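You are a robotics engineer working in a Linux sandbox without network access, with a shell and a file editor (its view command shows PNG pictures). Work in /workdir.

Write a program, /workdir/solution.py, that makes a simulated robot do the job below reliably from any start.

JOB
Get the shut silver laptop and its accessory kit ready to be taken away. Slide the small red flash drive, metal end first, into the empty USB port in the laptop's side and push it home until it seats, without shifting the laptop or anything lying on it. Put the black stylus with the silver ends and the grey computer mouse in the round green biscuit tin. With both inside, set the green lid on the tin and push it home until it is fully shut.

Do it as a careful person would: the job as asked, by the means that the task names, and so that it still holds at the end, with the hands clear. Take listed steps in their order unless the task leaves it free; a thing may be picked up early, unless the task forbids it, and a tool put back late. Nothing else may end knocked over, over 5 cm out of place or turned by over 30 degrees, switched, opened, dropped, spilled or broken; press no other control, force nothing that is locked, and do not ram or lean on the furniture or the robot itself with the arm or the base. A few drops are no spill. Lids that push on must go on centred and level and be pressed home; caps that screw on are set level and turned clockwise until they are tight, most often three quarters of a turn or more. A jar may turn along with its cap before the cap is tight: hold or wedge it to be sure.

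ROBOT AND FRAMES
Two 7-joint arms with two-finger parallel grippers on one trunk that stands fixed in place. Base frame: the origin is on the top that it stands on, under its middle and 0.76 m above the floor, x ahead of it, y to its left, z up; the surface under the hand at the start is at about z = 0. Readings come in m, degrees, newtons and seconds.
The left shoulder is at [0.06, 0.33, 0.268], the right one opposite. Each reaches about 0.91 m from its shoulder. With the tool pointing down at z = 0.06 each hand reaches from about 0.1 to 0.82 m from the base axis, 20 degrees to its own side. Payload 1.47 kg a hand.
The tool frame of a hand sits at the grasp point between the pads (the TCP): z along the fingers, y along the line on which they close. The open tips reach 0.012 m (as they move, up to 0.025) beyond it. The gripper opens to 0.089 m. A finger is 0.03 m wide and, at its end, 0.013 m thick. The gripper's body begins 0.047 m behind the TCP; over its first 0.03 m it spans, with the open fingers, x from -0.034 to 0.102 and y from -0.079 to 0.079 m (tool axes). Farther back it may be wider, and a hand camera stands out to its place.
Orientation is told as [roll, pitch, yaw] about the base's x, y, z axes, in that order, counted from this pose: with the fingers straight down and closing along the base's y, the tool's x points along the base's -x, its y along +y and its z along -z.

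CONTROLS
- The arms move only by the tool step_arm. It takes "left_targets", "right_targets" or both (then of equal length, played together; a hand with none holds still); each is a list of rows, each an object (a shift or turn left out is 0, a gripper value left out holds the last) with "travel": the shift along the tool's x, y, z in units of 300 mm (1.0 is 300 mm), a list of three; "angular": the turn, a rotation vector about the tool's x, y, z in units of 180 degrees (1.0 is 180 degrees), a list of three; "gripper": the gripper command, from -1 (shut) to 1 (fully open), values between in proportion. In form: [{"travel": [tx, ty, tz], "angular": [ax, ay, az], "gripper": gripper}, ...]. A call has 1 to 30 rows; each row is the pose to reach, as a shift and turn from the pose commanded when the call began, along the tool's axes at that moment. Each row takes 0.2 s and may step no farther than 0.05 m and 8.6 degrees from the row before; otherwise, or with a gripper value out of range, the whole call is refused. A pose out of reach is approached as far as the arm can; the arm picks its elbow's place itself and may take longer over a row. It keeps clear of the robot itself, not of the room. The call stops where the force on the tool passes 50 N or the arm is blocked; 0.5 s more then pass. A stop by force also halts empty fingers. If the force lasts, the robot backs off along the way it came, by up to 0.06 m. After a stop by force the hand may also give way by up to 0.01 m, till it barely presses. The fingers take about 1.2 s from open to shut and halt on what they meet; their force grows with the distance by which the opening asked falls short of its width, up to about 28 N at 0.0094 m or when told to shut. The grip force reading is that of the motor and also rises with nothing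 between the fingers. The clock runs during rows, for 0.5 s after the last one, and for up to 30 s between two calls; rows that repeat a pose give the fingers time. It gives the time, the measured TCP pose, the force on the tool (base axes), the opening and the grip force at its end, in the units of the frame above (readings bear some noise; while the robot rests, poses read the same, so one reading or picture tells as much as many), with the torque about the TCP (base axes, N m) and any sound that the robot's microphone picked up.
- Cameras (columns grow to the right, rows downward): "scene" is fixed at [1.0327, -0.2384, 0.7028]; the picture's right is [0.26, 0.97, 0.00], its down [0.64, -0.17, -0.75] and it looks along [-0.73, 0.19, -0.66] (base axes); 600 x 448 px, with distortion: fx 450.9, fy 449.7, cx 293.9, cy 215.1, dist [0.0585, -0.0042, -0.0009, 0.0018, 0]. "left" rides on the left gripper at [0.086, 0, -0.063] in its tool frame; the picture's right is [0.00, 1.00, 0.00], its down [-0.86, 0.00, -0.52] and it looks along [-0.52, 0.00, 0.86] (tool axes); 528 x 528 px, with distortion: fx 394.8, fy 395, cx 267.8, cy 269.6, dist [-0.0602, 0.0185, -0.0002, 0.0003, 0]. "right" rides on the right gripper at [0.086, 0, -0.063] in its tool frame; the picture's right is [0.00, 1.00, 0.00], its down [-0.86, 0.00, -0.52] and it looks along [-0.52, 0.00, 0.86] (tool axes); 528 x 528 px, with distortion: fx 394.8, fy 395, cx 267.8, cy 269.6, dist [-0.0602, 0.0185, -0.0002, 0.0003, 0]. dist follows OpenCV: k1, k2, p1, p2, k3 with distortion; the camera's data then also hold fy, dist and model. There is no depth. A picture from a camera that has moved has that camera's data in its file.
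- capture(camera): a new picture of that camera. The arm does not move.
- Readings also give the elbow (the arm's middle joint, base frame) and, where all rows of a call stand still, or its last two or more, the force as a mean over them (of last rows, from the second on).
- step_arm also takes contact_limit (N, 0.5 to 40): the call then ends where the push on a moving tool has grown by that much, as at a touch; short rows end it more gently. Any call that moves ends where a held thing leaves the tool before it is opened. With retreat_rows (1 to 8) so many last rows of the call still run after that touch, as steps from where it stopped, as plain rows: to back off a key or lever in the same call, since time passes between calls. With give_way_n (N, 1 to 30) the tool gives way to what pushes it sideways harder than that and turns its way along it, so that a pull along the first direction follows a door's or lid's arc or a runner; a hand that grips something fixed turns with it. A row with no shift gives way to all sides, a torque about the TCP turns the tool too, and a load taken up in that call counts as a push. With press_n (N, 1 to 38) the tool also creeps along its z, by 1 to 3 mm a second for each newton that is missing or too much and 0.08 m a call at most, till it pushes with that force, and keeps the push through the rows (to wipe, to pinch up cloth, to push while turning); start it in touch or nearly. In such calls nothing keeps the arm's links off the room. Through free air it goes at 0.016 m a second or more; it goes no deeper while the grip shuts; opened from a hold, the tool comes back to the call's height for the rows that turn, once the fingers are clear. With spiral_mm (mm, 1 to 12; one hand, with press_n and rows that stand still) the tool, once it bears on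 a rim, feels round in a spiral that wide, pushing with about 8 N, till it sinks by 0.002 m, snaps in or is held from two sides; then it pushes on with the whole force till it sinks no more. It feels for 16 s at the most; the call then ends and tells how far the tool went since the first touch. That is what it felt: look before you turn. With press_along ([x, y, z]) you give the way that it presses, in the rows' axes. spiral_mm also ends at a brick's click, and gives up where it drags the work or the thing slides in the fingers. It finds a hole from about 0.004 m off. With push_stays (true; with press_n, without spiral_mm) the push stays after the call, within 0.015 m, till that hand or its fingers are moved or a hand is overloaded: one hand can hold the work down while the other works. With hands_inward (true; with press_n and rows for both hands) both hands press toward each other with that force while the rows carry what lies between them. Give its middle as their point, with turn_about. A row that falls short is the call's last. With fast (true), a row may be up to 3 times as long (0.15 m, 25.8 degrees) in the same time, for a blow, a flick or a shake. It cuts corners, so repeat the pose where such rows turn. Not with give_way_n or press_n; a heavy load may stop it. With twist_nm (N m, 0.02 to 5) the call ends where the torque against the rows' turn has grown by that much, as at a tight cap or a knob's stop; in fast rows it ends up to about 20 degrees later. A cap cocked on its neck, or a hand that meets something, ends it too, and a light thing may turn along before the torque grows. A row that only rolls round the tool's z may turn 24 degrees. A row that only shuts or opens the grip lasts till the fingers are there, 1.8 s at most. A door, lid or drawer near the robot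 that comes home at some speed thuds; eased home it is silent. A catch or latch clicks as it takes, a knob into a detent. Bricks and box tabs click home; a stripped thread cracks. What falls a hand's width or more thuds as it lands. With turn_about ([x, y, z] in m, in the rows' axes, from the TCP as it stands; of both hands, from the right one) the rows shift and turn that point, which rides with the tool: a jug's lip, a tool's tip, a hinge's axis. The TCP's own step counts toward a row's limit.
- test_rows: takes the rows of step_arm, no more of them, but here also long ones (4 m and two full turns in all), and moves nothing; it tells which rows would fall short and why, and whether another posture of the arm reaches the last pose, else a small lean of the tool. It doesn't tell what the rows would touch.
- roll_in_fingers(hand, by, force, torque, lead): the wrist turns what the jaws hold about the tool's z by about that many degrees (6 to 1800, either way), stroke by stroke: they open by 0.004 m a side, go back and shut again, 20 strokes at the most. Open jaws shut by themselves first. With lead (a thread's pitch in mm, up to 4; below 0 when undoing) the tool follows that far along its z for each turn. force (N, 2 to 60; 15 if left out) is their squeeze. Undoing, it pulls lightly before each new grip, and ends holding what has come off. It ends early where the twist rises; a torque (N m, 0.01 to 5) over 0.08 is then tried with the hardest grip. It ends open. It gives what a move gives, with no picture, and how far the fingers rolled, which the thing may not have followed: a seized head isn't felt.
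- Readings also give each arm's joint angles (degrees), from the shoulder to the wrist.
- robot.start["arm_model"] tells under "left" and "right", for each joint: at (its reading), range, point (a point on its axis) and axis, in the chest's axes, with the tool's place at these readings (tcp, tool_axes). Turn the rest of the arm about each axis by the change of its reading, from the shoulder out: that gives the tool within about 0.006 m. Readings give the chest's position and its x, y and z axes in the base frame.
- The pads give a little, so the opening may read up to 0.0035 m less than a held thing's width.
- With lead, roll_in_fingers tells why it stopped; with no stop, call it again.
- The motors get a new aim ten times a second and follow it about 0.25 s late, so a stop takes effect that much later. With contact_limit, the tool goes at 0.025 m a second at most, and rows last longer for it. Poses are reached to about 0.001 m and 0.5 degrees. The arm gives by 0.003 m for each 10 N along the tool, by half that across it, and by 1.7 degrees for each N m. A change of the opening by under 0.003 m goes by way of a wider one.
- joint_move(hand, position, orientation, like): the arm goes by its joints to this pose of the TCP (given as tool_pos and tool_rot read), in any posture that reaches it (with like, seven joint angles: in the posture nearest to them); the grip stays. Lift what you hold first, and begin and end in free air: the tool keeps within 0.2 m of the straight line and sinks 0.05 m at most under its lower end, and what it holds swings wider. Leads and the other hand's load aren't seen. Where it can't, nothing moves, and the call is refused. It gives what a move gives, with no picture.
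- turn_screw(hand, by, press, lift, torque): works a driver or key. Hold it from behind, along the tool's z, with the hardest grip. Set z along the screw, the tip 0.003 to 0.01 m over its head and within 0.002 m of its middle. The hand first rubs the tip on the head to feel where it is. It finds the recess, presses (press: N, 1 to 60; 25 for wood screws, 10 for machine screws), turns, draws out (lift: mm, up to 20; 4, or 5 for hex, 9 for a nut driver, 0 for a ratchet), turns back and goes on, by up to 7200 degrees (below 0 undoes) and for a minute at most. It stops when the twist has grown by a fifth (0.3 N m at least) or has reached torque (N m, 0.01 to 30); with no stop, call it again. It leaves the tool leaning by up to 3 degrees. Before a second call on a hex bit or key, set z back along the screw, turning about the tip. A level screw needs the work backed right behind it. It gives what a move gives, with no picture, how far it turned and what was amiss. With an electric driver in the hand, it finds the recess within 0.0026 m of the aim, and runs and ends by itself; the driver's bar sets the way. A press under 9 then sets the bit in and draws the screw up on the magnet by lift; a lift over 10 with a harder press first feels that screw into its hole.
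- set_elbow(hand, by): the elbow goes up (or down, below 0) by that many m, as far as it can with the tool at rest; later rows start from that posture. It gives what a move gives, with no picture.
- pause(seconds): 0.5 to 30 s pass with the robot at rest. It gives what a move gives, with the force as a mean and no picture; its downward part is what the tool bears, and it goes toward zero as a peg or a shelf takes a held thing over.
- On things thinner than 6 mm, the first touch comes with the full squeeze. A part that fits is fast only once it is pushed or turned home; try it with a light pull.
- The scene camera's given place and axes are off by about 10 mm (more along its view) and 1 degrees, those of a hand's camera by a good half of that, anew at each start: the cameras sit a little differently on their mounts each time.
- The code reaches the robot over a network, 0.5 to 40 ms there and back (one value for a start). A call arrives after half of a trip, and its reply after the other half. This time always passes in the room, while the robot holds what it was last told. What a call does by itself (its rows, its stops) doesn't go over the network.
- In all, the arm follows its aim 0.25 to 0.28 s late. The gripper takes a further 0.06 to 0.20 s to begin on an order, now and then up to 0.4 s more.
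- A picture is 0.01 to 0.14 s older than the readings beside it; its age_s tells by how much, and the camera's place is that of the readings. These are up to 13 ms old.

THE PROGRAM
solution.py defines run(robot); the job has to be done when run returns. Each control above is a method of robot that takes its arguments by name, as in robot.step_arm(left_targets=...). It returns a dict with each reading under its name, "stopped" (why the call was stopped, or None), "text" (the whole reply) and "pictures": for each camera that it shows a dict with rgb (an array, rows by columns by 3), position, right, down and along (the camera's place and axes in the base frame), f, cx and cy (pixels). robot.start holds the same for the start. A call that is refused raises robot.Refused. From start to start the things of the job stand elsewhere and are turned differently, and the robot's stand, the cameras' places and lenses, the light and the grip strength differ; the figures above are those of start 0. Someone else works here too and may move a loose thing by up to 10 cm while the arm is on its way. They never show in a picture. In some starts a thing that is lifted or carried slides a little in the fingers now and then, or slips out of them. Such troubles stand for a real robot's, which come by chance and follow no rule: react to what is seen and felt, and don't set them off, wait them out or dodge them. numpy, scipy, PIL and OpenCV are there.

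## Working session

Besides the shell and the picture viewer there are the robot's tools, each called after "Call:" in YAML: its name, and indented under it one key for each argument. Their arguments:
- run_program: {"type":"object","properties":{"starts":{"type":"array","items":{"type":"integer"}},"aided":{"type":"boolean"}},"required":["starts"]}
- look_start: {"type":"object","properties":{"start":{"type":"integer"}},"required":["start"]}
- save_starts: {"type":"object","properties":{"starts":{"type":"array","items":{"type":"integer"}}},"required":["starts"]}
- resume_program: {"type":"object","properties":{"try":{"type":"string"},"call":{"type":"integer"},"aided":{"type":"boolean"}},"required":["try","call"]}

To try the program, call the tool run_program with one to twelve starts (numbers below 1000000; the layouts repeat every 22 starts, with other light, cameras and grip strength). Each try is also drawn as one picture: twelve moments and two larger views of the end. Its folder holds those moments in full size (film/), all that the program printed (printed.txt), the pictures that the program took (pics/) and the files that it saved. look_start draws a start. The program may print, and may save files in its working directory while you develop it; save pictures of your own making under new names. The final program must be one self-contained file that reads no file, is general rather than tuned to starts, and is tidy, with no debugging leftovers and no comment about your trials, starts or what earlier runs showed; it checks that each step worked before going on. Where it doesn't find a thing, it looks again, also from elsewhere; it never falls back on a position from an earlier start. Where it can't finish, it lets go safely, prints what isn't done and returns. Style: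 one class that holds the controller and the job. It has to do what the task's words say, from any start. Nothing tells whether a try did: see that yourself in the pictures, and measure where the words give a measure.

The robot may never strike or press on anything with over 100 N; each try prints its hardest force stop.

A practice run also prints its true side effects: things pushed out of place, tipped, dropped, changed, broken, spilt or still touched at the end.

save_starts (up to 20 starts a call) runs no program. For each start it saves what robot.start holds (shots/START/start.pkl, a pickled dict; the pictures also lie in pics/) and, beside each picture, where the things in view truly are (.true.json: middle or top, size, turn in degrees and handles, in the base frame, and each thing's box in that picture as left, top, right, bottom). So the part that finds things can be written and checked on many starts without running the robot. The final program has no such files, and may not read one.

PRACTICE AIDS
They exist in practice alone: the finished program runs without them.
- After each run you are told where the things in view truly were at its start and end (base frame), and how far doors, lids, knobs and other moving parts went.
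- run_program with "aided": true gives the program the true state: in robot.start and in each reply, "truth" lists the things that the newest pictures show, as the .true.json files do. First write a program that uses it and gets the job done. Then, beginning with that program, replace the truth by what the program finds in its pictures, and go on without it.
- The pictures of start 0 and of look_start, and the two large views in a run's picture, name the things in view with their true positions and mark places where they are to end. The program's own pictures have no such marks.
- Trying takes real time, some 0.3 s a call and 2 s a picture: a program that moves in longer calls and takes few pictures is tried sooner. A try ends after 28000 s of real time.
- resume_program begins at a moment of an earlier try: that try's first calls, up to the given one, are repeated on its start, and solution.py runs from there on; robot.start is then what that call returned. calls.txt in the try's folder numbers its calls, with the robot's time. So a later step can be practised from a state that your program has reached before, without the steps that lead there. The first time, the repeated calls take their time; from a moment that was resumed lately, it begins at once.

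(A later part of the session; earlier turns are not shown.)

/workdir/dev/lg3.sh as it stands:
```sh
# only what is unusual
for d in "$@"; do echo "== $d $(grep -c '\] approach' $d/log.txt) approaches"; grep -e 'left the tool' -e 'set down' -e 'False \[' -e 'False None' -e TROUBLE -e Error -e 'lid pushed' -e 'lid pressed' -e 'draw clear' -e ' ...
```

Call:
run_program:
  starts: [1107,1111,1112,1113,1114,1115,1116,1117,1118,1119,1120,1121]

```text
start 1107: the program ran to its end; ended at 330 s after 191 calls; force stops 0; side effects: none; picture: runs/042_start1107/film.png
truly, at the start (base frame, m): stylus middle [0.523, -0.151, 0.005], turned -39.0 degrees; tin top [0.24, 0.078, 0.004], turned 101.0 degrees; computer mouse middle [0.032, -0.205, 0.019], turned 70.0 degrees; biscuit tin middle [0.24, 0.078, 0.043], turned 101.0 degrees; kitchen scale tare button middle [0.453, 0.185, 0.06], slid to -0.0 (shut 0.0, open 0.002); kitchen scale middle [0.539, 0.24, 0.053], turned -90.0 degrees; notebook middle [0.54, 0.24, 0.037], turned 0.0 degrees; laptop lid middle [0.498, 0.2, 0.014], turned to -0.0 degrees (shut 0.0, open 105.0); notebook middle [0.54, 0.24, 0.025], turned 0.0 degrees; laptop middle [0.5, 0.2, 0.007], turned -85.0 degrees; memory card middle [0.575, 0.048, 0.009], turned 5.0 degrees; flash drive middle [0.436, -0.07, 0.004], turned -90.0 degrees; memory card middle [0.292, -0.265, 0.001], turned -20.0 degrees; lid middle [0.23, 0.36, 0.017], turned -90.0 degrees; pencil middle [0.619, -0.294, 0.089], turned -9.0 degrees; stylus stand middle [0.525, -0.26, 0.025], turned -90.0 degrees
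truly, at the end (base frame, m): biscuit tin middle [0.24, 0.077, 0.043], turned 101.0 degrees; memory card middle [0.575, 0.048, 0.009], turned 5.0 degrees; flash drive middle [0.604, 0.032, 0.009], turned 5.0 degrees; kitchen scale tare button middle [0.453, 0.185, 0.06], slid to -0.0 (shut 0.0, open 0.002); kitchen scale middle [0.539, 0.24, 0.053], turned -90.0 degrees; notebook middle [0.54, 0.24, 0.037], turned 0.0 degrees; laptop lid middle [0.498, 0.2, 0.014], turned to -0.0 degrees (shut 0.0, open 105.0); laptop middle [0.5, 0.2, 0.007], turned -85.0 degrees; notebook middle [0.54, 0.24, 0.025], turned 0.0 degrees; lid middle [0.24, 0.077, 0.087], turned -90.0 degrees; pencil middle [0.619, -0.294, 0.089], turned -9.0 degrees; pen middle [0.669, -0.278, 0.075], turned -132.0 degrees; marker pen middle [0.647, -0.283, 0.072], turned 37.0 degrees; stylus stand middle [0.525, -0.26, 0.025], turned -90.0 degrees; pencil middle [0.682, -0.305, 0.089], turned 170.0 degrees; pen middle [0.633, -0.322, 0.075], turned 49.0 degrees
truly, parts that move: kitchen scale tare button slides from 0 (shut) to 2 (open) mm: -0 at the start, -0 to -0 on the way, -0 at the end; laptop lid turns from 0 (shut) to 105 (open) degrees: -0 at the start, -0 to -0 on the way, -0 at the end; kitchen timer dial turns from 0 (shut) to 355 (open) degrees: 0 at the start, 0 to 0 on the way, 0 at the end
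The drive is plugged in, and the tin is shut with the stylus and the mouse inside.

start 1111: the program ran to its end; ended at 421 s after 267 calls; force stops 0; side effects: none; picture: runs/042_start1111/film.png
truly, at the start (base frame, m): stylus middle [0.472, -0.045, 0.005], turned -41.0 degrees; tin top [0.257, 0.177, 0.004], turned 174.0 degrees; computer mouse middle [0.102, -0.176, 0.019], turned -108.0 degrees; biscuit tin middle [0.257, 0.177, 0.043], turned 174.0 degrees; kitchen scale tare button middle [0.503, 0.335, 0.06], slid to -0.0 (shut 0.0, open 0.002); flash drive middle [0.486, 0.08, 0.004], turned -90.0 degrees; kitchen scale middle [0.589, 0.39, 0.053], turned -90.0 degrees; notebook middle [0.59, 0.39, 0.037], turned 0.0 degrees; stylus stand middle [0.575, -0.11, 0.025], turned -90.0 degrees; notebook middle [0.59, 0.39, 0.025], turned 0.0 degrees; pencil middle [0.669, -0.144, 0.089], turned -9.0 degrees; laptop lid middle [0.548, 0.35, 0.014], turned to -0.0 degrees (shut 0.0, open 105.0); memory card middle [0.342, -0.115, 0.001], turned -20.0 degrees; laptop middle [0.55, 0.35, 0.007], turned -85.0 degrees; mug middle [0.48, -0.21, 0.053], turned 115.0 degrees; lid middle [0.28, 0.51, 0.017], turned -90.0 degrees
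truly, at the end (base frame, m): biscuit tin middle [0.258, 0.176, 0.043], turned 174.0 degrees; memory card middle [0.625, 0.198, 0.009], turned 5.0 degrees; flash drive middle [0.654, 0.182, 0.009], turned 5.0 degrees; kitchen scale tare button middle [0.503, 0.335, 0.06], slid to -0.0 (shut 0.0, open 0.002); kitchen scale middle [0.589, 0.39, 0.053], turned -90.0 degrees; notebook middle [0.59, 0.39, 0.037], turned 0.0 degrees; laptop lid middle [0.548, 0.35, 0.014], turned to -0.0 degrees (shut 0.0, open 105.0); laptop middle [0.55, 0.35, 0.007], turned -85.0 degrees; notebook middle [0.59, 0.39, 0.025], turned 0.0 degrees; pencil middle [0.669, -0.144, 0.089], turned -9.0 degrees; marker pen middle [0.697, -0.133, 0.072], turned 37.0 degrees; lid middle [0.258, 0.176, 0.088], turned -90.0 degrees; stylus stand middle [0.575, -0.11, 0.025], turned -90.0 degrees; pen middle [0.683, -0.172, 0.075], turned 49.0 degrees; pen pot middle [0.7, -0.149, 0.049], turned -70.0 degrees
truly, parts that move: kitchen scale tare button slides from 0 (shut) to 2 (open) mm: -0 at the start, -0 to -0 on the way, -0 at the end; laptop lid turns from 0 (shut) to 105 (open) degrees: -0 at the start, -0 to -0 on the way, -0 at the end; kitchen timer dial turns from 0 (shut) to 355 (open) degrees: 0 at the start, 0 to 0 on the way, 0 at the end
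The drive is plugged in, and the tin is shut with the stylus and the mouse inside.

start 1112: the program ran to its end; ended at 456 s after 281 calls; force stops 0; side effects: none; picture: runs/042_start1112/film.png
truly, at the start (base frame, m): stylus middle [0.319, -0.363, 0.005], turned -86.0 degrees; tin top [0.209, -0.152, 0.004], turned -172.0 degrees; computer mouse middle [0.106, -0.518, 0.019], turned -165.0 degrees; biscuit tin middle [0.209, -0.152, 0.043], turned -172.0 degrees; mug middle [0.48, -0.61, 0.053], turned 115.0 degrees; memory card middle [0.342, -0.515, 0.001], turned -20.0 degrees; stylus stand middle [0.575, -0.51, 0.025], turned -90.0 degrees; pencil middle [0.669, -0.544, 0.089], turned -9.0 degrees; coaster middle [0.488, -0.626, 0.003], turned -90.0 degrees; flash drive middle [0.486, -0.32, 0.004], turned -90.0 degrees; pen middle [0.683, -0.572, 0.075], turned 49.0 degrees; marker pen middle [0.697, -0.533, 0.072], turned 37.0 degrees; stylus middle [0.262, -0.61, 0.005], turned -82.0 degrees; pen middle [0.719, -0.528, 0.075], turned -132.0 degrees; pen middle [0.709, -0.576, 0.075], turned 111.0 degrees; pencil middle [0.732, -0.555, 0.089], turned 170.0 degrees
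truly, at the end (base frame, m): biscuit tin middle [0.21, -0.151, 0.043], turned -172.0 degrees; memory card middle [0.625, -0.202, 0.009], turned 5.0 degrees; flash drive middle [0.653, -0.218, 0.009], turned 5.0 degrees; kitchen scale tare button middle [0.503, -0.065, 0.06], slid to -0.0 (shut 0.0, open 0.002); kitchen scale middle [0.589, -0.01, 0.053], turned -90.0 degrees; laptop lid middle [0.548, -0.05, 0.014], turned to -0.0 degrees (shut 0.0, open 105.0); notebook middle [0.59, -0.01, 0.037], turned 0.0 degrees; laptop middle [0.55, -0.05, 0.007], turned -85.0 degrees; notebook middle [0.59, -0.01, 0.025], turned 0.0 degrees; stylus stand middle [0.575, -0.51, 0.025], turned -90.0 degrees; pen pot middle [0.7, -0.549, 0.049], turned -70.0 degrees; power bank middle [0.315, 0.57, 0.012], turned -90.0 degrees
truly, parts that move: kitchen scale tare button slides from 0 (shut) to 2 (open) mm: -0 at the start, -0 to -0 on the way, -0 at the end; laptop lid turns from 0 (shut) to 105 (open) degrees: -0 at the start, -0 to -0 on the way, -0 at the end
The drive is plugged in, and the tin is shut with the stylus and the mouse inside.

start 1113: the program ran to its end; ended at 369 s after 218 calls; force stops 0; side effects: none; picture: runs/042_start1113/film.png
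truly, at the start (base frame, m): stylus middle [0.169, 0.017, 0.005], turned -150.0 degrees; tin top [0.307, 0.209, 0.004], turned -178.0 degrees; computer mouse middle [0.151, -0.206, 0.019], turned 121.0 degrees; biscuit tin middle [0.307, 0.209, 0.043], turned -178.0 degrees; pencil middle [0.669, -0.144, 0.089], turned -9.0 degrees; stylus stand middle [0.575, -0.11, 0.025], turned -90.0 degrees; flash drive middle [0.486, 0.08, 0.004], turned -90.0 degrees; marker pen middle [0.697, -0.133, 0.072], turned 37.0 degrees; pen middle [0.719, -0.128, 0.075], turned -132.0 degrees; pen middle [0.683, -0.172, 0.075], turned 49.0 degrees; pencil middle [0.732, -0.155, 0.089], turned 170.0 degrees; mug middle [0.48, -0.21, 0.053], turned 115.0 degrees; pen middle [0.709, -0.176, 0.075], turned 111.0 degrees; pen pot middle [0.7, -0.15, 0.049], turned -70.0 degrees; kitchen scale tare button middle [0.503, 0.335, 0.06], slid to -0.0 (shut 0.0, open 0.002); memory card middle [0.625, 0.198, 0.009], turned 5.0 degrees
truly, at the end (base frame, m): biscuit tin middle [0.308, 0.209, 0.043], turned -178.0 degrees; memory card middle [0.625, 0.198, 0.009], turned 5.0 degrees; flash drive middle [0.654, 0.182, 0.009], turned 5.0 degrees; kitchen scale tare button middle [0.503, 0.335, 0.06], slid to -0.0 (shut 0.0, open 0.002); kitchen scale middle [0.589, 0.39, 0.053], turned -90.0 degrees; notebook middle [0.59, 0.39, 0.037], turned 0.0 degrees; laptop lid middle [0.548, 0.35, 0.014], turned to -0.0 degrees (shut 0.0, open 105.0); laptop middle [0.55, 0.35, 0.007], turned -85.0 degrees; notebook middle [0.59, 0.39, 0.025], turned 0.0 degrees; lid middle [0.308, 0.209, 0.088], turned -90.0 degrees; pencil middle [0.669, -0.144, 0.089], turned -9.0 degrees; pen middle [0.719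, -0.128, 0.075], turned -132.0 degrees; marker pen middle [0.697, -0.133, 0.072], turned 37.0 degrees; stylus stand middle [0.575, -0.11, 0.025], turned -90.0 degrees; pencil middle [0.732, -0.155, 0.089], turned 170.0 degrees; pen middle [0.683, -0.172, 0.075], turned 49.0 degrees
truly, parts that move: kitchen scale tare button slides from 0 (shut) to 2 (open) mm: -0 at the start, -0 to -0 on the way, -0 at the end; laptop lid turns from 0 (shut) to 105 (open) degrees: -0 at the start, -0 to -0 on the way, -0 at the end; kitchen timer dial turns from 0 (shut) to 355 (open) degrees: 0 at the start, 0 to 0 on the way, 0 at the end
The drive is plugged in, and the tin is shut with the stylus and the mouse inside.

start 1114: the program ran to its end; ended at 370 s after 211 calls; force stops 0; side effects: none; picture: runs/042_start1114/film.png
truly, at the start (base frame, m): stylus middle [0.38, -0.257, 0.005], turned 83.0 degrees; tin top [0.23, -0.03, 0.004], turned -82.0 degrees; computer mouse middle [0.142, -0.203, 0.019], turned 71.0 degrees; biscuit tin middle [0.23, -0.03, 0.043], turned -82.0 degrees; mug middle [0.48, -0.31, 0.053], turned 115.0 degrees; kitchen scale tare button middle [0.503, 0.235, 0.06], slid to -0.0 (shut 0.0, open 0.002); memory card middle [0.342, -0.215, 0.001], turned -20.0 degrees; coaster middle [0.487, -0.326, 0.003], turned -90.0 degrees; stylus stand middle [0.575, -0.21, 0.025], turned -90.0 degrees; pencil middle [0.669, -0.244, 0.089], turned -9.0 degrees; stylus middle [0.262, -0.31, 0.005], turned -82.0 degrees; pen middle [0.683, -0.272, 0.075], turned 49.0 degrees; flash drive middle [0.486, -0.02, 0.004], turned -90.0 degrees; laptop lid middle [0.548, 0.25, 0.014], turned to -0.0 degrees (shut 0.0, open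 105.0); teaspoon middle [0.5, -0.405, 0.007], turned -6.0 degrees; marker pen middle [0.697, -0.233, 0.072], turned 37.0 degrees
truly, at the end (base frame, m): biscuit tin middle [0.23, -0.031, 0.043], turned -82.0 degrees; memory card middle [0.625, 0.098, 0.009], turned 5.0 degrees; flash drive middle [0.654, 0.082, 0.009], turned 5.0 degrees; kitchen scale tare button middle [0.503, 0.235, 0.06], slid to -0.0 (shut 0.0, open 0.002); kitchen scale middle [0.589, 0.29, 0.053], turned -90.0 degrees; notebook middle [0.59, 0.29, 0.037], turned 0.0 degrees; laptop lid middle [0.548, 0.25, 0.014], turned to -0.0 degrees (shut 0.0, open 105.0); laptop middle [0.55, 0.25, 0.007], turned -85.0 degrees; notebook middle [0.59, 0.29, 0.025], turned 0.0 degrees; pencil middle [0.669, -0.244, 0.089], turned -9.0 degrees; pen middle [0.719, -0.228, 0.075], turned -132.0 degrees; marker pen middle [0.697, -0.233, 0.072], turned 37.0 degrees; stylus stand middle [0.575, -0.21, 0.025], turned -90.0 degrees; pencil middle [0.732, -0.255, 0.089], turned 170.0 degrees; pen middle [0.683, -0.272, 0.075], turned 49.0 degrees; pen pot middle [0.7, -0.25, 0.049], turned -70.0 degrees
truly, parts that move: kitchen scale tare button slides from 0 (shut) to 2 (open) mm: -0 at the start, -0 to -0 on the way, -0 at the end; laptop lid turns from 0 (shut) to 105 (open) degrees: -0 at the start, -0 to -0 on the way, -0 at the end; kitchen timer dial turns from 0 (shut) to 355 (open) degrees: 0 at the start, 0 to 0 on the way, 0 at the end
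The drive is plugged in, and the tin is shut with the stylus and the mouse inside.

start 1115: the program ran to its end; ended at 344 s after 200 calls; force stops 0; side effects: none; picture: runs/042_start1115/film.png
truly, at the start (base frame, m): stylus middle [0.225, -0.29, 0.005], turned 105.0 degrees; tin top [0.194, 0.046, 0.004], turned 0.0 degrees; computer mouse middle [0.07, -0.166, 0.019], turned -7.0 degrees; biscuit tin middle [0.194, 0.046, 0.043], turned 0.0 degrees; kitchen scale tare button middle [0.453, 0.085, 0.06], slid to -0.0 (shut 0.0, open 0.002); kitchen scale middle [0.539, 0.14, 0.053], turned -90.0 degrees; laptop lid middle [0.498, 0.1, 0.014], turned to -0.0 degrees (shut 0.0, open 105.0); notebook middle [0.54, 0.14, 0.037], turned 0.0 degrees; laptop middle [0.5, 0.1, 0.007], turned -85.0 degrees; notebook middle [0.54, 0.14, 0.025], turned 0.0 degrees; flash drive middle [0.436, -0.17, 0.004], turned -90.0 degrees; pencil middle [0.619, -0.394, 0.089], turned -9.0 degrees; lid middle [0.23, 0.26, 0.017], turned -90.0 degrees; stylus stand middle [0.525, -0.36, 0.025], turned -90.0 degrees; memory card middle [0.292, -0.365, 0.001], turned -20.0 degrees; mug middle [0.43, -0.46, 0.053], turned 115.0 degrees
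truly, at the end (base frame, m): biscuit tin middle [0.194, 0.046, 0.043], turned 0.0 degrees; memory card middle [0.575, -0.052, 0.009], turned 5.0 degrees; flash drive middle [0.604, -0.068, 0.009], turned 5.0 degrees; kitchen scale tare button middle [0.453, 0.085, 0.06], slid to -0.0 (shut 0.0, open 0.002); kitchen scale middle [0.539, 0.14, 0.053], turned -90.0 degrees; laptop lid middle [0.498, 0.1, 0.014], turned to -0.0 degrees (shut 0.0, open 105.0); notebook middle [0.54, 0.14, 0.037], turned 0.0 degrees; laptop middle [0.5, 0.1, 0.007], turned -85.0 degrees; power bank middle [0.265, 0.72, 0.012], turned -90.0 degrees; notebook middle [0.54, 0.14, 0.025], turned 0.0 degrees; stylus stand middle [0.525, -0.36, 0.025], turned -90.0 degrees; pen pot middle [0.65, -0.399, 0.049], turned -70.0 degrees; charging cord middle [0.323, 0.584, 0.002]; lid middle [0.194, 0.046, 0.088], turned -90.0 degrees
truly, parts that move: kitchen scale tare button slides from 0 (shut) to 2 (open) mm: -0 at the start, -0 to -0 on the way, -0 at the end; laptop lid turns from 0 (shut) to 105 (open) degrees: -0 at the start, -0 to -0 on the way, -0 at the end; kitchen timer dial turns from 0 (shut) to 355 (open) degrees: 0 at the start, 0 to 0 on the way, 0 at the end
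The drive is plugged in, and the tin is shut with the stylus and the mouse inside.

start 1116: the program ran to its end; ended at 360 s after 207 calls; force stops 0; side effects: none; picture: runs/042_start1116/film.png
truly, at the start (base frame, m): stylus middle [0.205, -0.243, 0.005], turned -177.0 degrees; tin top [0.253, 0.037, 0.004], turned -31.0 degrees; computer mouse middle [0.299, -0.156, 0.019], turned 105.0 degrees; biscuit tin middle [0.253, 0.037, 0.043], turned -31.0 degrees; kitchen scale tare button middle [0.503, 0.135, 0.06], slid to -0.0 (shut 0.0, open 0.002); kitchen scale middle [0.589, 0.19, 0.053], turned -90.0 degrees; laptop lid middle [0.548, 0.15, 0.014], turned to -0.0 degrees (shut 0.0, open 105.0); notebook middle [0.59, 0.19, 0.037], turned 0.0 degrees; laptop middle [0.55, 0.15, 0.007], turned -85.0 degrees; notebook middle [0.59, 0.19, 0.025], turned 0.0 degrees; lid middle [0.28, 0.31, 0.017], turned -90.0 degrees; memory card middle [0.625, -0.002, 0.009], turned 5.0 degrees; flash drive middle [0.486, -0.12, 0.004], turned -90.0 degrees; memory card middle [0.342, -0.315, 0.001], turned -20.0 degrees; mug middle [0.48, -0.41, 0.053], turned 115.0 degrees; stylus stand middle [0.575, -0.31, 0.025], turned -90.0 degrees
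truly, at the end (base frame, m): biscuit tin middle [0.252, 0.037, 0.043], turned -31.0 degrees; memory card middle [0.625, -0.002, 0.009], turned 5.0 degrees; flash drive middle [0.654, -0.018, 0.009], turned 5.0 degrees; kitchen scale tare button middle [0.503, 0.135, 0.06], slid to -0.0 (shut 0.0, open 0.002); kitchen scale middle [0.589, 0.19, 0.053], turned -90.0 degrees; laptop lid middle [0.548, 0.15, 0.014], turned to -0.0 degrees (shut 0.0, open 105.0); notebook middle [0.59, 0.19, 0.037], turned 0.0 degrees; laptop middle [0.55, 0.15, 0.007], turned -85.0 degrees; notebook middle [0.59, 0.19, 0.025], turned 0.0 degrees; pencil middle [0.669, -0.344, 0.089], turned -9.0 degrees; pen middle [0.719, -0.328, 0.075], turned -132.0 degrees; marker pen middle [0.697, -0.333, 0.072], turned 37.0 degrees; pencil middle [0.732, -0.355, 0.089], turned 170.0 degrees; stylus stand middle [0.575, -0.31, 0.025], turned -90.0 degrees; pen middle [0.709, -0.376, 0.075], turned 111.0 degrees; pen pot middle [0.7, -0.35, 0.049], turned -70.0 degrees
truly, parts that move: kitchen scale tare button slides from 0 (shut) to 2 (open) mm: -0 at the start, -0 to -0 on the way, -0 at the end; laptop lid turns from 0 (shut) to 105 (open) degrees: -0 at the start, -0 to -0 on the way, -0 at the end; kitchen timer dial turns from 0 (shut) to 355 (open) degrees: 0 at the start, 0 to 0 on the way, 0 at the end
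The drive is plugged in, and the tin is shut with the stylus and the mouse inside.

start 1117: the program ran to its end; ended at 434 s after 259 calls; force stops 0; side effects: none; picture: runs/042_start1117/film.png
truly, at the start (base frame, m): stylus middle [0.507, -0.067, 0.005], turned 43.0 degrees; tin top [0.173, 0.007, 0.004], turned 99.0 degrees; computer mouse middle [0.058, -0.186, 0.019], turned -30.0 degrees; biscuit tin middle [0.173, 0.007, 0.043], turned 99.0 degrees; kitchen scale tare button middle [0.453, 0.285, 0.06], slid to -0.0 (shut 0.0, open 0.002); flash drive middle [0.436, 0.03, 0.004], turned -90.0 degrees; kitchen scale middle [0.539, 0.34, 0.053], turned -90.0 degrees; memory card middle [0.292, -0.165, 0.001], turned -20.0 degrees; stylus stand middle [0.525, -0.16, 0.025], turned -90.0 degrees; pencil middle [0.619, -0.194, 0.089], turned -9.0 degrees; mug middle [0.43, -0.26, 0.053], turned 115.0 degrees; notebook middle [0.54, 0.34, 0.037], turned 0.0 degrees; laptop lid middle [0.498, 0.3, 0.014], turned to -0.0 degrees (shut 0.0, open 105.0); notebook middle [0.54, 0.34, 0.025], turned 0.0 degrees; laptop middle [0.5, 0.3, 0.007], turned -85.0 degrees; pen middle [0.633, -0.222, 0.075], turned 49.0 degrees
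truly, at the end (base frame, m): biscuit tin middle [0.173, 0.006, 0.043], turned 99.0 degrees; memory card middle [0.575, 0.148, 0.009], turned 5.0 degrees; flash drive middle [0.604, 0.132, 0.009], turned 5.0 degrees; kitchen scale tare button middle [0.453, 0.285, 0.06], slid to -0.0 (shut 0.0, open 0.002); kitchen scale middle [0.539, 0.34, 0.053], turned -90.0 degrees; notebook middle [0.54, 0.34, 0.037], turned 0.0 degrees; laptop lid middle [0.498, 0.3, 0.014], turned to -0.0 degrees (shut 0.0, open 105.0); laptop middle [0.5, 0.3, 0.007], turned -85.0 degrees; notebook middle [0.54, 0.34, 0.025], turned 0.0 degrees; pencil middle [0.619, -0.194, 0.089], turned -9.0 degrees; pen middle [0.669, -0.178, 0.075], turned -132.0 degrees; marker pen middle [0.647, -0.183, 0.072], turned 37.0 degrees; stylus stand middle [0.525, -0.16, 0.025], turned -90.0 degrees; pencil middle [0.682, -0.205, 0.089], turned 170.0 degrees; pen middle [0.633, -0.222, 0.075], turned 49.0 degrees; pen pot middle [0.65, -0.199, 0.049], turned -70.0 degrees
truly, parts that move: kitchen scale tare button slides from 0 (shut) to 2 (open) mm: -0 at the start, -0 to -0 on the way, -0 at the end; laptop lid turns from 0 (shut) to 105 (open) degrees: -0 at the start, -0 to -0 on the way, -0 at the end; kitchen timer dial turns from 0 (shut) to 355 (open) degrees: 0 at the start, 0 to 0 on the way, 0 at the end
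The drive is plugged in, and the tin is shut with the stylus and the mouse inside.

start 1118: the program ran to its end; ended at 357 s after 208 calls; force stops 0; side effects: none; picture: runs/042_start1118/film.png
truly, at the start (base frame, m): stylus middle [0.542, -0.245, 0.005], turned 3.0 degrees; tin top [0.226, 0.079, 0.004], turned -8.0 degrees; computer mouse middle [0.107, -0.143, 0.019], turned 125.0 degrees; biscuit tin middle [0.226, 0.079, 0.043], turned -8.0 degrees; kitchen scale tare button middle [0.503, 0.135, 0.06], slid to -0.0 (shut 0.0, open 0.002); flash drive middle [0.486, -0.12, 0.004], turned -90.0 degrees; memory card middle [0.342, -0.315, 0.001], turned -20.0 degrees; lid middle [0.28, 0.31, 0.017], turned -90.0 degrees; kitchen scale middle [0.589, 0.19, 0.053], turned -90.0 degrees; laptop lid middle [0.548, 0.15, 0.014], turned to -0.0 degrees (shut 0.0, open 105.0); notebook middle [0.59, 0.19, 0.037], turned 0.0 degrees; notebook middle [0.59, 0.19, 0.025], turned 0.0 degrees; laptop middle [0.55, 0.15, 0.007], turned -85.0 degrees; mug middle [0.48, -0.41, 0.053], turned 115.0 degrees; stylus stand middle [0.575, -0.31, 0.025], turned -90.0 degrees; pencil middle [0.669, -0.344, 0.089], turned -9.0 degrees
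truly, at the end (base frame, m): biscuit tin middle [0.226, 0.08, 0.043], turned -8.0 degrees; memory card middle [0.625, -0.002, 0.009], turned 5.0 degrees; flash drive middle [0.654, -0.018, 0.009], turned 5.0 degrees; kitchen scale tare button middle [0.503, 0.135, 0.06], slid to -0.0 (shut 0.0, open 0.002); kitchen scale middle [0.589, 0.19, 0.053], turned -90.0 degrees; laptop lid middle [0.548, 0.15, 0.014], turned to -0.0 degrees (shut 0.0, open 105.0); notebook middle [0.59, 0.19, 0.037], turned 0.0 degrees; laptop middle [0.55, 0.15, 0.007], turned -85.0 degrees; notebook middle [0.59, 0.19, 0.025], turned 0.0 degrees; pencil middle [0.669, -0.344, 0.089], turned -9.0 degrees; pen middle [0.719, -0.328, 0.075], turned -132.0 degrees; marker pen middle [0.697, -0.333, 0.072], turned 37.0 degrees; pencil middle [0.732, -0.355, 0.089], turned 170.0 degrees; stylus stand middle [0.575, -0.31, 0.025], turned -90.0 degrees; pen middle [0.683, -0.372, 0.075], turned 49.0 degrees; pen middle [0.709, -0.376, 0.075], turned 111.0 degrees
truly, parts that move: kitchen scale tare button slides from 0 (shut) to 2 (open) mm: -0 at the start, -0 to -0 on the way, -0 at the end; laptop lid turns from 0 (shut) to 105 (open) degrees: -0 at the start, -0 to -0 on the way, -0 at the end; kitchen timer dial turns from 0 (shut) to 355 (open) degrees: 0 at the start, 0 to 0 on the way, 0 at the end
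The drive is plugged in, and the tin is shut with the stylus and the mouse inside.

start 1119: the program ran to its end; ended at 397 s after 260 calls; force stops 0; side effects: none; picture: runs/042_start1119/film.png
truly, at the start (base frame, m): stylus middle [0.351, -0.169, 0.005], turned -164.0 degrees; tin top [0.226, 0.061, 0.004], turned 167.0 degrees; computer mouse middle [0.178, -0.172, 0.019], turned 134.0 degrees; biscuit tin middle [0.226, 0.061, 0.043], turned 167.0 degrees; flash drive middle [0.486, -0.12, 0.004], turned -90.0 degrees; memory card middle [0.342, -0.315, 0.001], turned -20.0 degrees; stylus stand middle [0.575, -0.31, 0.025], turned -90.0 degrees; mug middle [0.48, -0.41, 0.053], turned 115.0 degrees; kitchen scale tare button middle [0.503, 0.135, 0.06], slid to -0.0 (shut 0.0, open 0.002); pencil middle [0.669, -0.344, 0.089], turned -9.0 degrees; coaster middle [0.487, -0.426, 0.003], turned -90.0 degrees; marker pen middle [0.697, -0.333, 0.072], turned 37.0 degrees; pen middle [0.683, -0.372, 0.075], turned 49.0 degrees; memory card middle [0.625, -0.002, 0.009], turned 5.0 degrees; pen middle [0.719, -0.328, 0.075], turned -132.0 degrees; lid middle [0.28, 0.31, 0.017], turned -90.0 degrees
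truly, at the end (base frame, m): computer mouse middle [0.203, 0.054, 0.023], turned 135.0 degrees; biscuit tin middle [0.226, 0.061, 0.043], turned 167.0 degrees; mug middle [0.48, -0.41, 0.053], turned 115.0 degrees; folded glasses middle [0.228, 0.87, 0.021], turned -86.0 degrees; teaspoon middle [0.5, -0.505, 0.007], turned -6.0 degrees; kitchen timer dial middle [0.53, -0.68, 0.048], turned to 0.0 degrees (shut 0.0, open 355.0); coaster middle [0.487, -0.426, 0.003], turned -90.0 degrees; stylus middle [0.262, -0.41, 0.005], turned -82.0 degrees; lid middle [0.68, -0.71, 0.21], turned -90.0 degrees; power bank middle [0.315, 0.77, 0.012], turned -90.0 degrees; kitchen timer middle [0.53, -0.68, 0.017], turned -100.0 degrees; memory card middle [0.342, -0.315, 0.001], turned -20.0 degrees; sticky notes middle [0.61, -0.47, 0.005], turned -76.0 degrees; pencil middle [0.669, -0.344, 0.089], turned -9.0 degrees; pen middle [0.683, -0.372, 0.075], turned 49.0 degrees; tumbler middle [0.67, -0.59, 0.046], turned -90.0 degrees
truly, parts that move: kitchen scale tare button slides from 0 (shut) to 2 (open) mm: -0 at the start, -0 to -0 on the way, -0 at the end; kitchen timer dial turns from 0 (shut) to 355 (open) degrees: 0 at the start, 0 to 0 on the way, 0 at the end; laptop lid turns from 0 (shut) to 105 (open) degrees: -0 at the start, -0 to -0 on the way, -0 at the end
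Stopped because the lid was not found. Not done: shut the tin, confirm the result.

start 1120: the program ran to its end; ended at 375 s after 212 calls; force stops 0; side effects: none; picture: runs/042_start1120/film.png
truly, at the start (base frame, m): stylus middle [0.187, -0.223, 0.005], turned -119.0 degrees; computer mouse middle [0.459, -0.246, 0.019], turned 27.0 degrees; biscuit tin middle [0.162, 0.024, 0.043], turned -90.0 degrees; flash drive middle [0.486, -0.12, 0.004], turned -90.0 degrees; kitchen scale tare button middle [0.503, 0.135, 0.06], slid to -0.0 (shut 0.0, open 0.002); memory card middle [0.342, -0.315, 0.001], turned -20.0 degrees; stylus stand middle [0.575, -0.31, 0.025], turned -90.0 degrees; mug middle [0.48, -0.41, 0.053], turned 115.0 degrees; pencil middle [0.669, -0.344, 0.089], turned -9.0 degrees; kitchen scale middle [0.589, 0.19, 0.053], turned -90.0 degrees; laptop lid middle [0.548, 0.15, 0.014], turned to -0.0 degrees (shut 0.0, open 105.0); notebook middle [0.59, 0.19, 0.037], turned 0.0 degrees; lid middle [0.28, 0.31, 0.017], turned -90.0 degrees; laptop middle [0.55, 0.15, 0.007], turned -85.0 degrees; coaster middle [0.487, -0.426, 0.003], turned -90.0 degrees; pen middle [0.683, -0.372, 0.075], turned 49.0 degrees
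truly, at the end (base frame, m): biscuit tin middle [0.162, 0.024, 0.043], turned -90.0 degrees; memory card middle [0.625, -0.002, 0.009], turned 5.0 degrees; flash drive middle [0.654, -0.018, 0.009], turned 5.0 degrees; kitchen scale tare button middle [0.503, 0.135, 0.06], slid to -0.0 (shut 0.0, open 0.002); kitchen scale middle [0.589, 0.19, 0.053], turned -90.0 degrees; laptop lid middle [0.548, 0.15, 0.014], turned to -0.0 degrees (shut 0.0, open 105.0); notebook middle [0.59, 0.19, 0.037], turned 0.0 degrees; laptop middle [0.55, 0.15, 0.007], turned -85.0 degrees; notebook middle [0.59, 0.19, 0.025], turned 0.0 degrees; pencil middle [0.669, -0.344, 0.089], turned -9.0 degrees; marker pen middle [0.697, -0.333, 0.072], turned 37.0 degrees; power bank middle [0.315, 0.77, 0.012], turned -90.0 degrees; stylus stand middle [0.575, -0.31, 0.025], turned -90.0 degrees; pen pot middle [0.7, -0.35, 0.049], turned -70.0 degrees; charging cord middle [0.373, 0.634, 0.002]
truly, parts that move: kitchen scale tare button slides from 0 (shut) to 2 (open) mm: -0 at the start, -0 to -0 on the way, -0 at the end; laptop lid turns from 0 (shut) to 105 (open) degrees: -0 at the start, -0 to -0 on the way, -0 at the end; kitchen timer dial turns from 0 (shut) to 355 (open) degrees: 0 at the start, 0 to 0 on the way, 0 at the end
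The drive is plugged in, and the tin is shut with the stylus and the mouse inside.

start 1121: the program ran to its end; ended at 324 s after 181 calls; force stops 0; side effects: none; picture: runs/042_start1121/film.png
truly, at the start (base frame, m): stylus middle [0.396, -0.109, 0.005], turned -138.0 degrees; tin top [0.234, 0.103, 0.004], turned 91.0 degrees; computer mouse middle [0.035, -0.144, 0.019], turned 18.0 degrees; biscuit tin middle [0.234, 0.103, 0.043], turned 91.0 degrees; kitchen scale tare button middle [0.503, 0.235, 0.06], slid to -0.0 (shut 0.0, open 0.002); lid middle [0.28, 0.41, 0.017], turned -90.0 degrees; kitchen scale middle [0.589, 0.29, 0.053], turned -90.0 degrees; flash drive middle [0.486, -0.02, 0.004], turned -90.0 degrees; memory card middle [0.342, -0.215, 0.001], turned -20.0 degrees; laptop lid middle [0.548, 0.25, 0.014], turned to -0.0 degrees (shut 0.0, open 105.0); notebook middle [0.59, 0.29, 0.037], turned 0.0 degrees; mug middle [0.48, -0.31, 0.053], turned 115.0 degrees; notebook middle [0.59, 0.29, 0.025], turned 0.0 degrees; laptop middle [0.55, 0.25, 0.007], turned -85.0 degrees; stylus stand middle [0.575, -0.21, 0.025], turned -90.0 degrees; pencil middle [0.669, -0.244, 0.089], turned -9.0 degrees
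truly, at the end (base frame, m): biscuit tin middle [0.232, 0.104, 0.043], turned 92.0 degrees; memory card middle [0.625, 0.099, 0.009], turned 5.0 degrees; flash drive middle [0.654, 0.082, 0.009], turned 5.0 degrees; kitchen scale tare button middle [0.503, 0.235, 0.06], slid to -0.0 (shut 0.0, open 0.002); kitchen scale middle [0.589, 0.29, 0.053], turned -90.0 degrees; notebook middle [0.59, 0.29, 0.037], turned 0.0 degrees; laptop lid middle [0.548, 0.25, 0.014], turned to -0.0 degrees (shut 0.0, open 105.0); laptop middle [0.55, 0.25, 0.007], turned -85.0 degrees; notebook middle [0.59, 0.29, 0.025], turned 0.0 degrees; pencil middle [0.669, -0.244, 0.089], turned -9.0 degrees; pen middle [0.719, -0.228, 0.075], turned -132.0 degrees; marker pen middle [0.697, -0.233, 0.072], turned 37.0 degrees; stylus stand middle [0.575, -0.21, 0.025], turned -90.0 degrees; pencil middle [0.732, -0.255, 0.089], turned 170.0 degrees; pen middle [0.683, -0.272, 0.075], turned 49.0 degrees; lid middle [0.232, 0.104, 0.088], turned -90.0 degrees
truly, parts that move: kitchen scale tare button slides from 0 (shut) to 2 (open) mm: -0 at the start, -0 to -0 on the way, -0 at the end; laptop lid turns from 0 (shut) to 105 (open) degrees: -0 at the start, -0 to -0 on the way, -0 at the end; kitchen timer dial turns from 0 (shut) to 355 (open) degrees: 0 at the start, 0 to 0 on the way, 0 at the end
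The drive is plugged in, and the tin is shut with the stylus and the mouse inside.
```

```bash
cd /workdir; sh dev/lg3.sh runs/042_* | grep -v -e 'lid pushed.*True' -e 'lid pressed -*0.000' -e 'draw clear'
```

```text
== runs/042_start1107 4 approaches
== runs/042_start1111 5 approaches
== runs/042_start1112 6 approaches
[135] set down drive True 0.0152
[267] locate mouse False [ 0.1053 -0.5176 106.0179] 0.33/0.45
== runs/042_start1113 5 approaches
[142] set down drive True 0.015
== runs/042_start1114 5 approaches
[235] stop right [ 0.1698 -0.1797 0.1655 -24.3 31.9 0.2 ] the held thing left the tool None
[235] set down mouse False 0.0
[248] in tin mouse 0.47 [-0.02 0.038 48. ]
== runs/042_start1115 4 approaches
[262] locate tin False [ 0.1935 0.0455 -0.0003]
== runs/042_start1116 5 approaches
[146] set down drive True 0.0148
== runs/042_start1117 5 approaches
[237] locate mouse False [ 0.0581 -0.187 57.8934]
== runs/042_start1118 5 approaches
[146] set down drive True 0.015
== runs/042_start1119 5 approaches
[144] set down drive True 0.0145
[327] stop left [ 0.2472 0.0916 0.1764 179.9 0.3 0.4 ] the held thing left the tool None
[327] set down lid False 0.0
[342] locate lid False [ 0.2472 0.0916 -0.1 ]
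[345] locate lid False [ 0.2472 0.0916 -0.1 ]
[397] locate lid False [ 0.2472 0.0916 -0.1 ] 0.34/0.36
[397] TROUBLE the lid was not found
== runs/042_start1120 5 approaches
[145] set down drive True 0.0149
== runs/042_start1121 4 approaches
```

```bash
cd /workdir; ls; ls dev; wc -l dev/*.py solution.py; cat runs/042_start1119/calls.txt | tail -40
```

```text
__pycache__
dev
pics
runs
shots
solution.py
start0
a_head.py
b_see.py
base.py
c_move.py
cal1.py
cal2.py
cal3.py
col.py
col2.py
col3.py
core.py
d_job.py
e1.py
e10.py
e11.py
e12.py
e13.py
e14.py
e15.py
e16.py
e17.py
e18.py
e19.py
e2.py
e20.py
e21.py
e22.py
e23.py
e24.py
e25.py
e26.py
e3.py
e4.py
e5.py
e6.py
e7.py
e8.py
e9.py
final.sh
lg.sh
lg2.sh
lg3.sh
m.png
m2.png
margins.pkl
mk.sh
mkx.sh
mont.py
off.py
old
port1.py
scenes0.png
scenes1.png
scenes2.png
scenes3.png
t1.py
t2.py
t3.py
t4.py
t5.py
t6.py
t7.py
t8.py
truth.py
vw.py
x1.py
x2.py
z_dev.py
   145 dev/a_head.py
   256 dev/b_see.py
    48 dev/base.py
   241 dev/c_move.py
    56 dev/cal1.py
    79 dev/cal2.py
    44 dev/cal3.py
    12 dev/col.py
    17 dev/col2.py
    46 dev/col3.py
    83 dev/core.py
   379 dev/d_job.py
    19 dev/e1.py
    25 dev/e10.py
    19 dev/e11.py
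    10 dev/e12.py
    20 dev/e13.py
     8 dev/e14.py
    18 dev/e15.py
    32 dev/e16.py
    14 dev/e17.py
     5 dev/e18.py
    22 dev/e19.py
    13 dev/e2.py
    14 dev/e20.py
     8 dev/e21.py
    11 dev/e22.py
    20 dev/e23.py
    17 dev/e24.py
    12 dev/e25.py
    20 dev/e26.py
    27 dev/e3.py
    24 dev/e4.py
    23 dev/e5.py
    30 dev/e6.py
    15 dev/e7.py
     8 dev/e8.py
     7 dev/e9.py
    11 dev/mont.py
    35 dev/off.py
    29 dev/port1.py
     9 dev/t1.py
    15 dev/t2.py
    17 dev/t3.py
    20 dev/t4.py
     5 dev/t5.py
    20 dev/t6.py
    33 dev/t7.py
    14 dev/t8.py
     8 dev/truth.py
    11 dev/vw.py
    12 dev/x1.py
    23 dev/x2.py
    18 dev/z_dev.py
  1039 solution.py
  3166 total
221 357.2 s joint_move
222 358.2 s pause
223 358.2 s capture
224 359.8 s joint_move
225 360.8 s pause
226 360.8 s capture
227 362.5 s joint_move
228 363.5 s pause
229 363.5 s capture
230 366.4 s joint_move
231 367.4 s pause
232 367.4 s capture
233 369.1 s joint_move
234 370.1 s pause
235 370.1 s capture
236 371.5 s joint_move
237 372.5 s pause
238 372.5 s capture
239 375.0 s joint_move
240 378.0 s joint_move
241 379.0 s pause
242 379.0 s capture
243 381.3 s joint_move
244 382.3 s pause
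245 382.3 s capture
246 383.8 s joint_move
247 384.8 s pause
248 384.8 s capture
249 387.1 s joint_move
250 388.1 s pause
251 388.1 s capture
252 391.1 s joint_move
253 392.1 s pause
254 392.1 s capture
255 393.9 s joint_move
256 394.9 s pause
257 394.9 s capture
258 396.2 s joint_move
259 397.2 s pause
260 397.2 s capture
```

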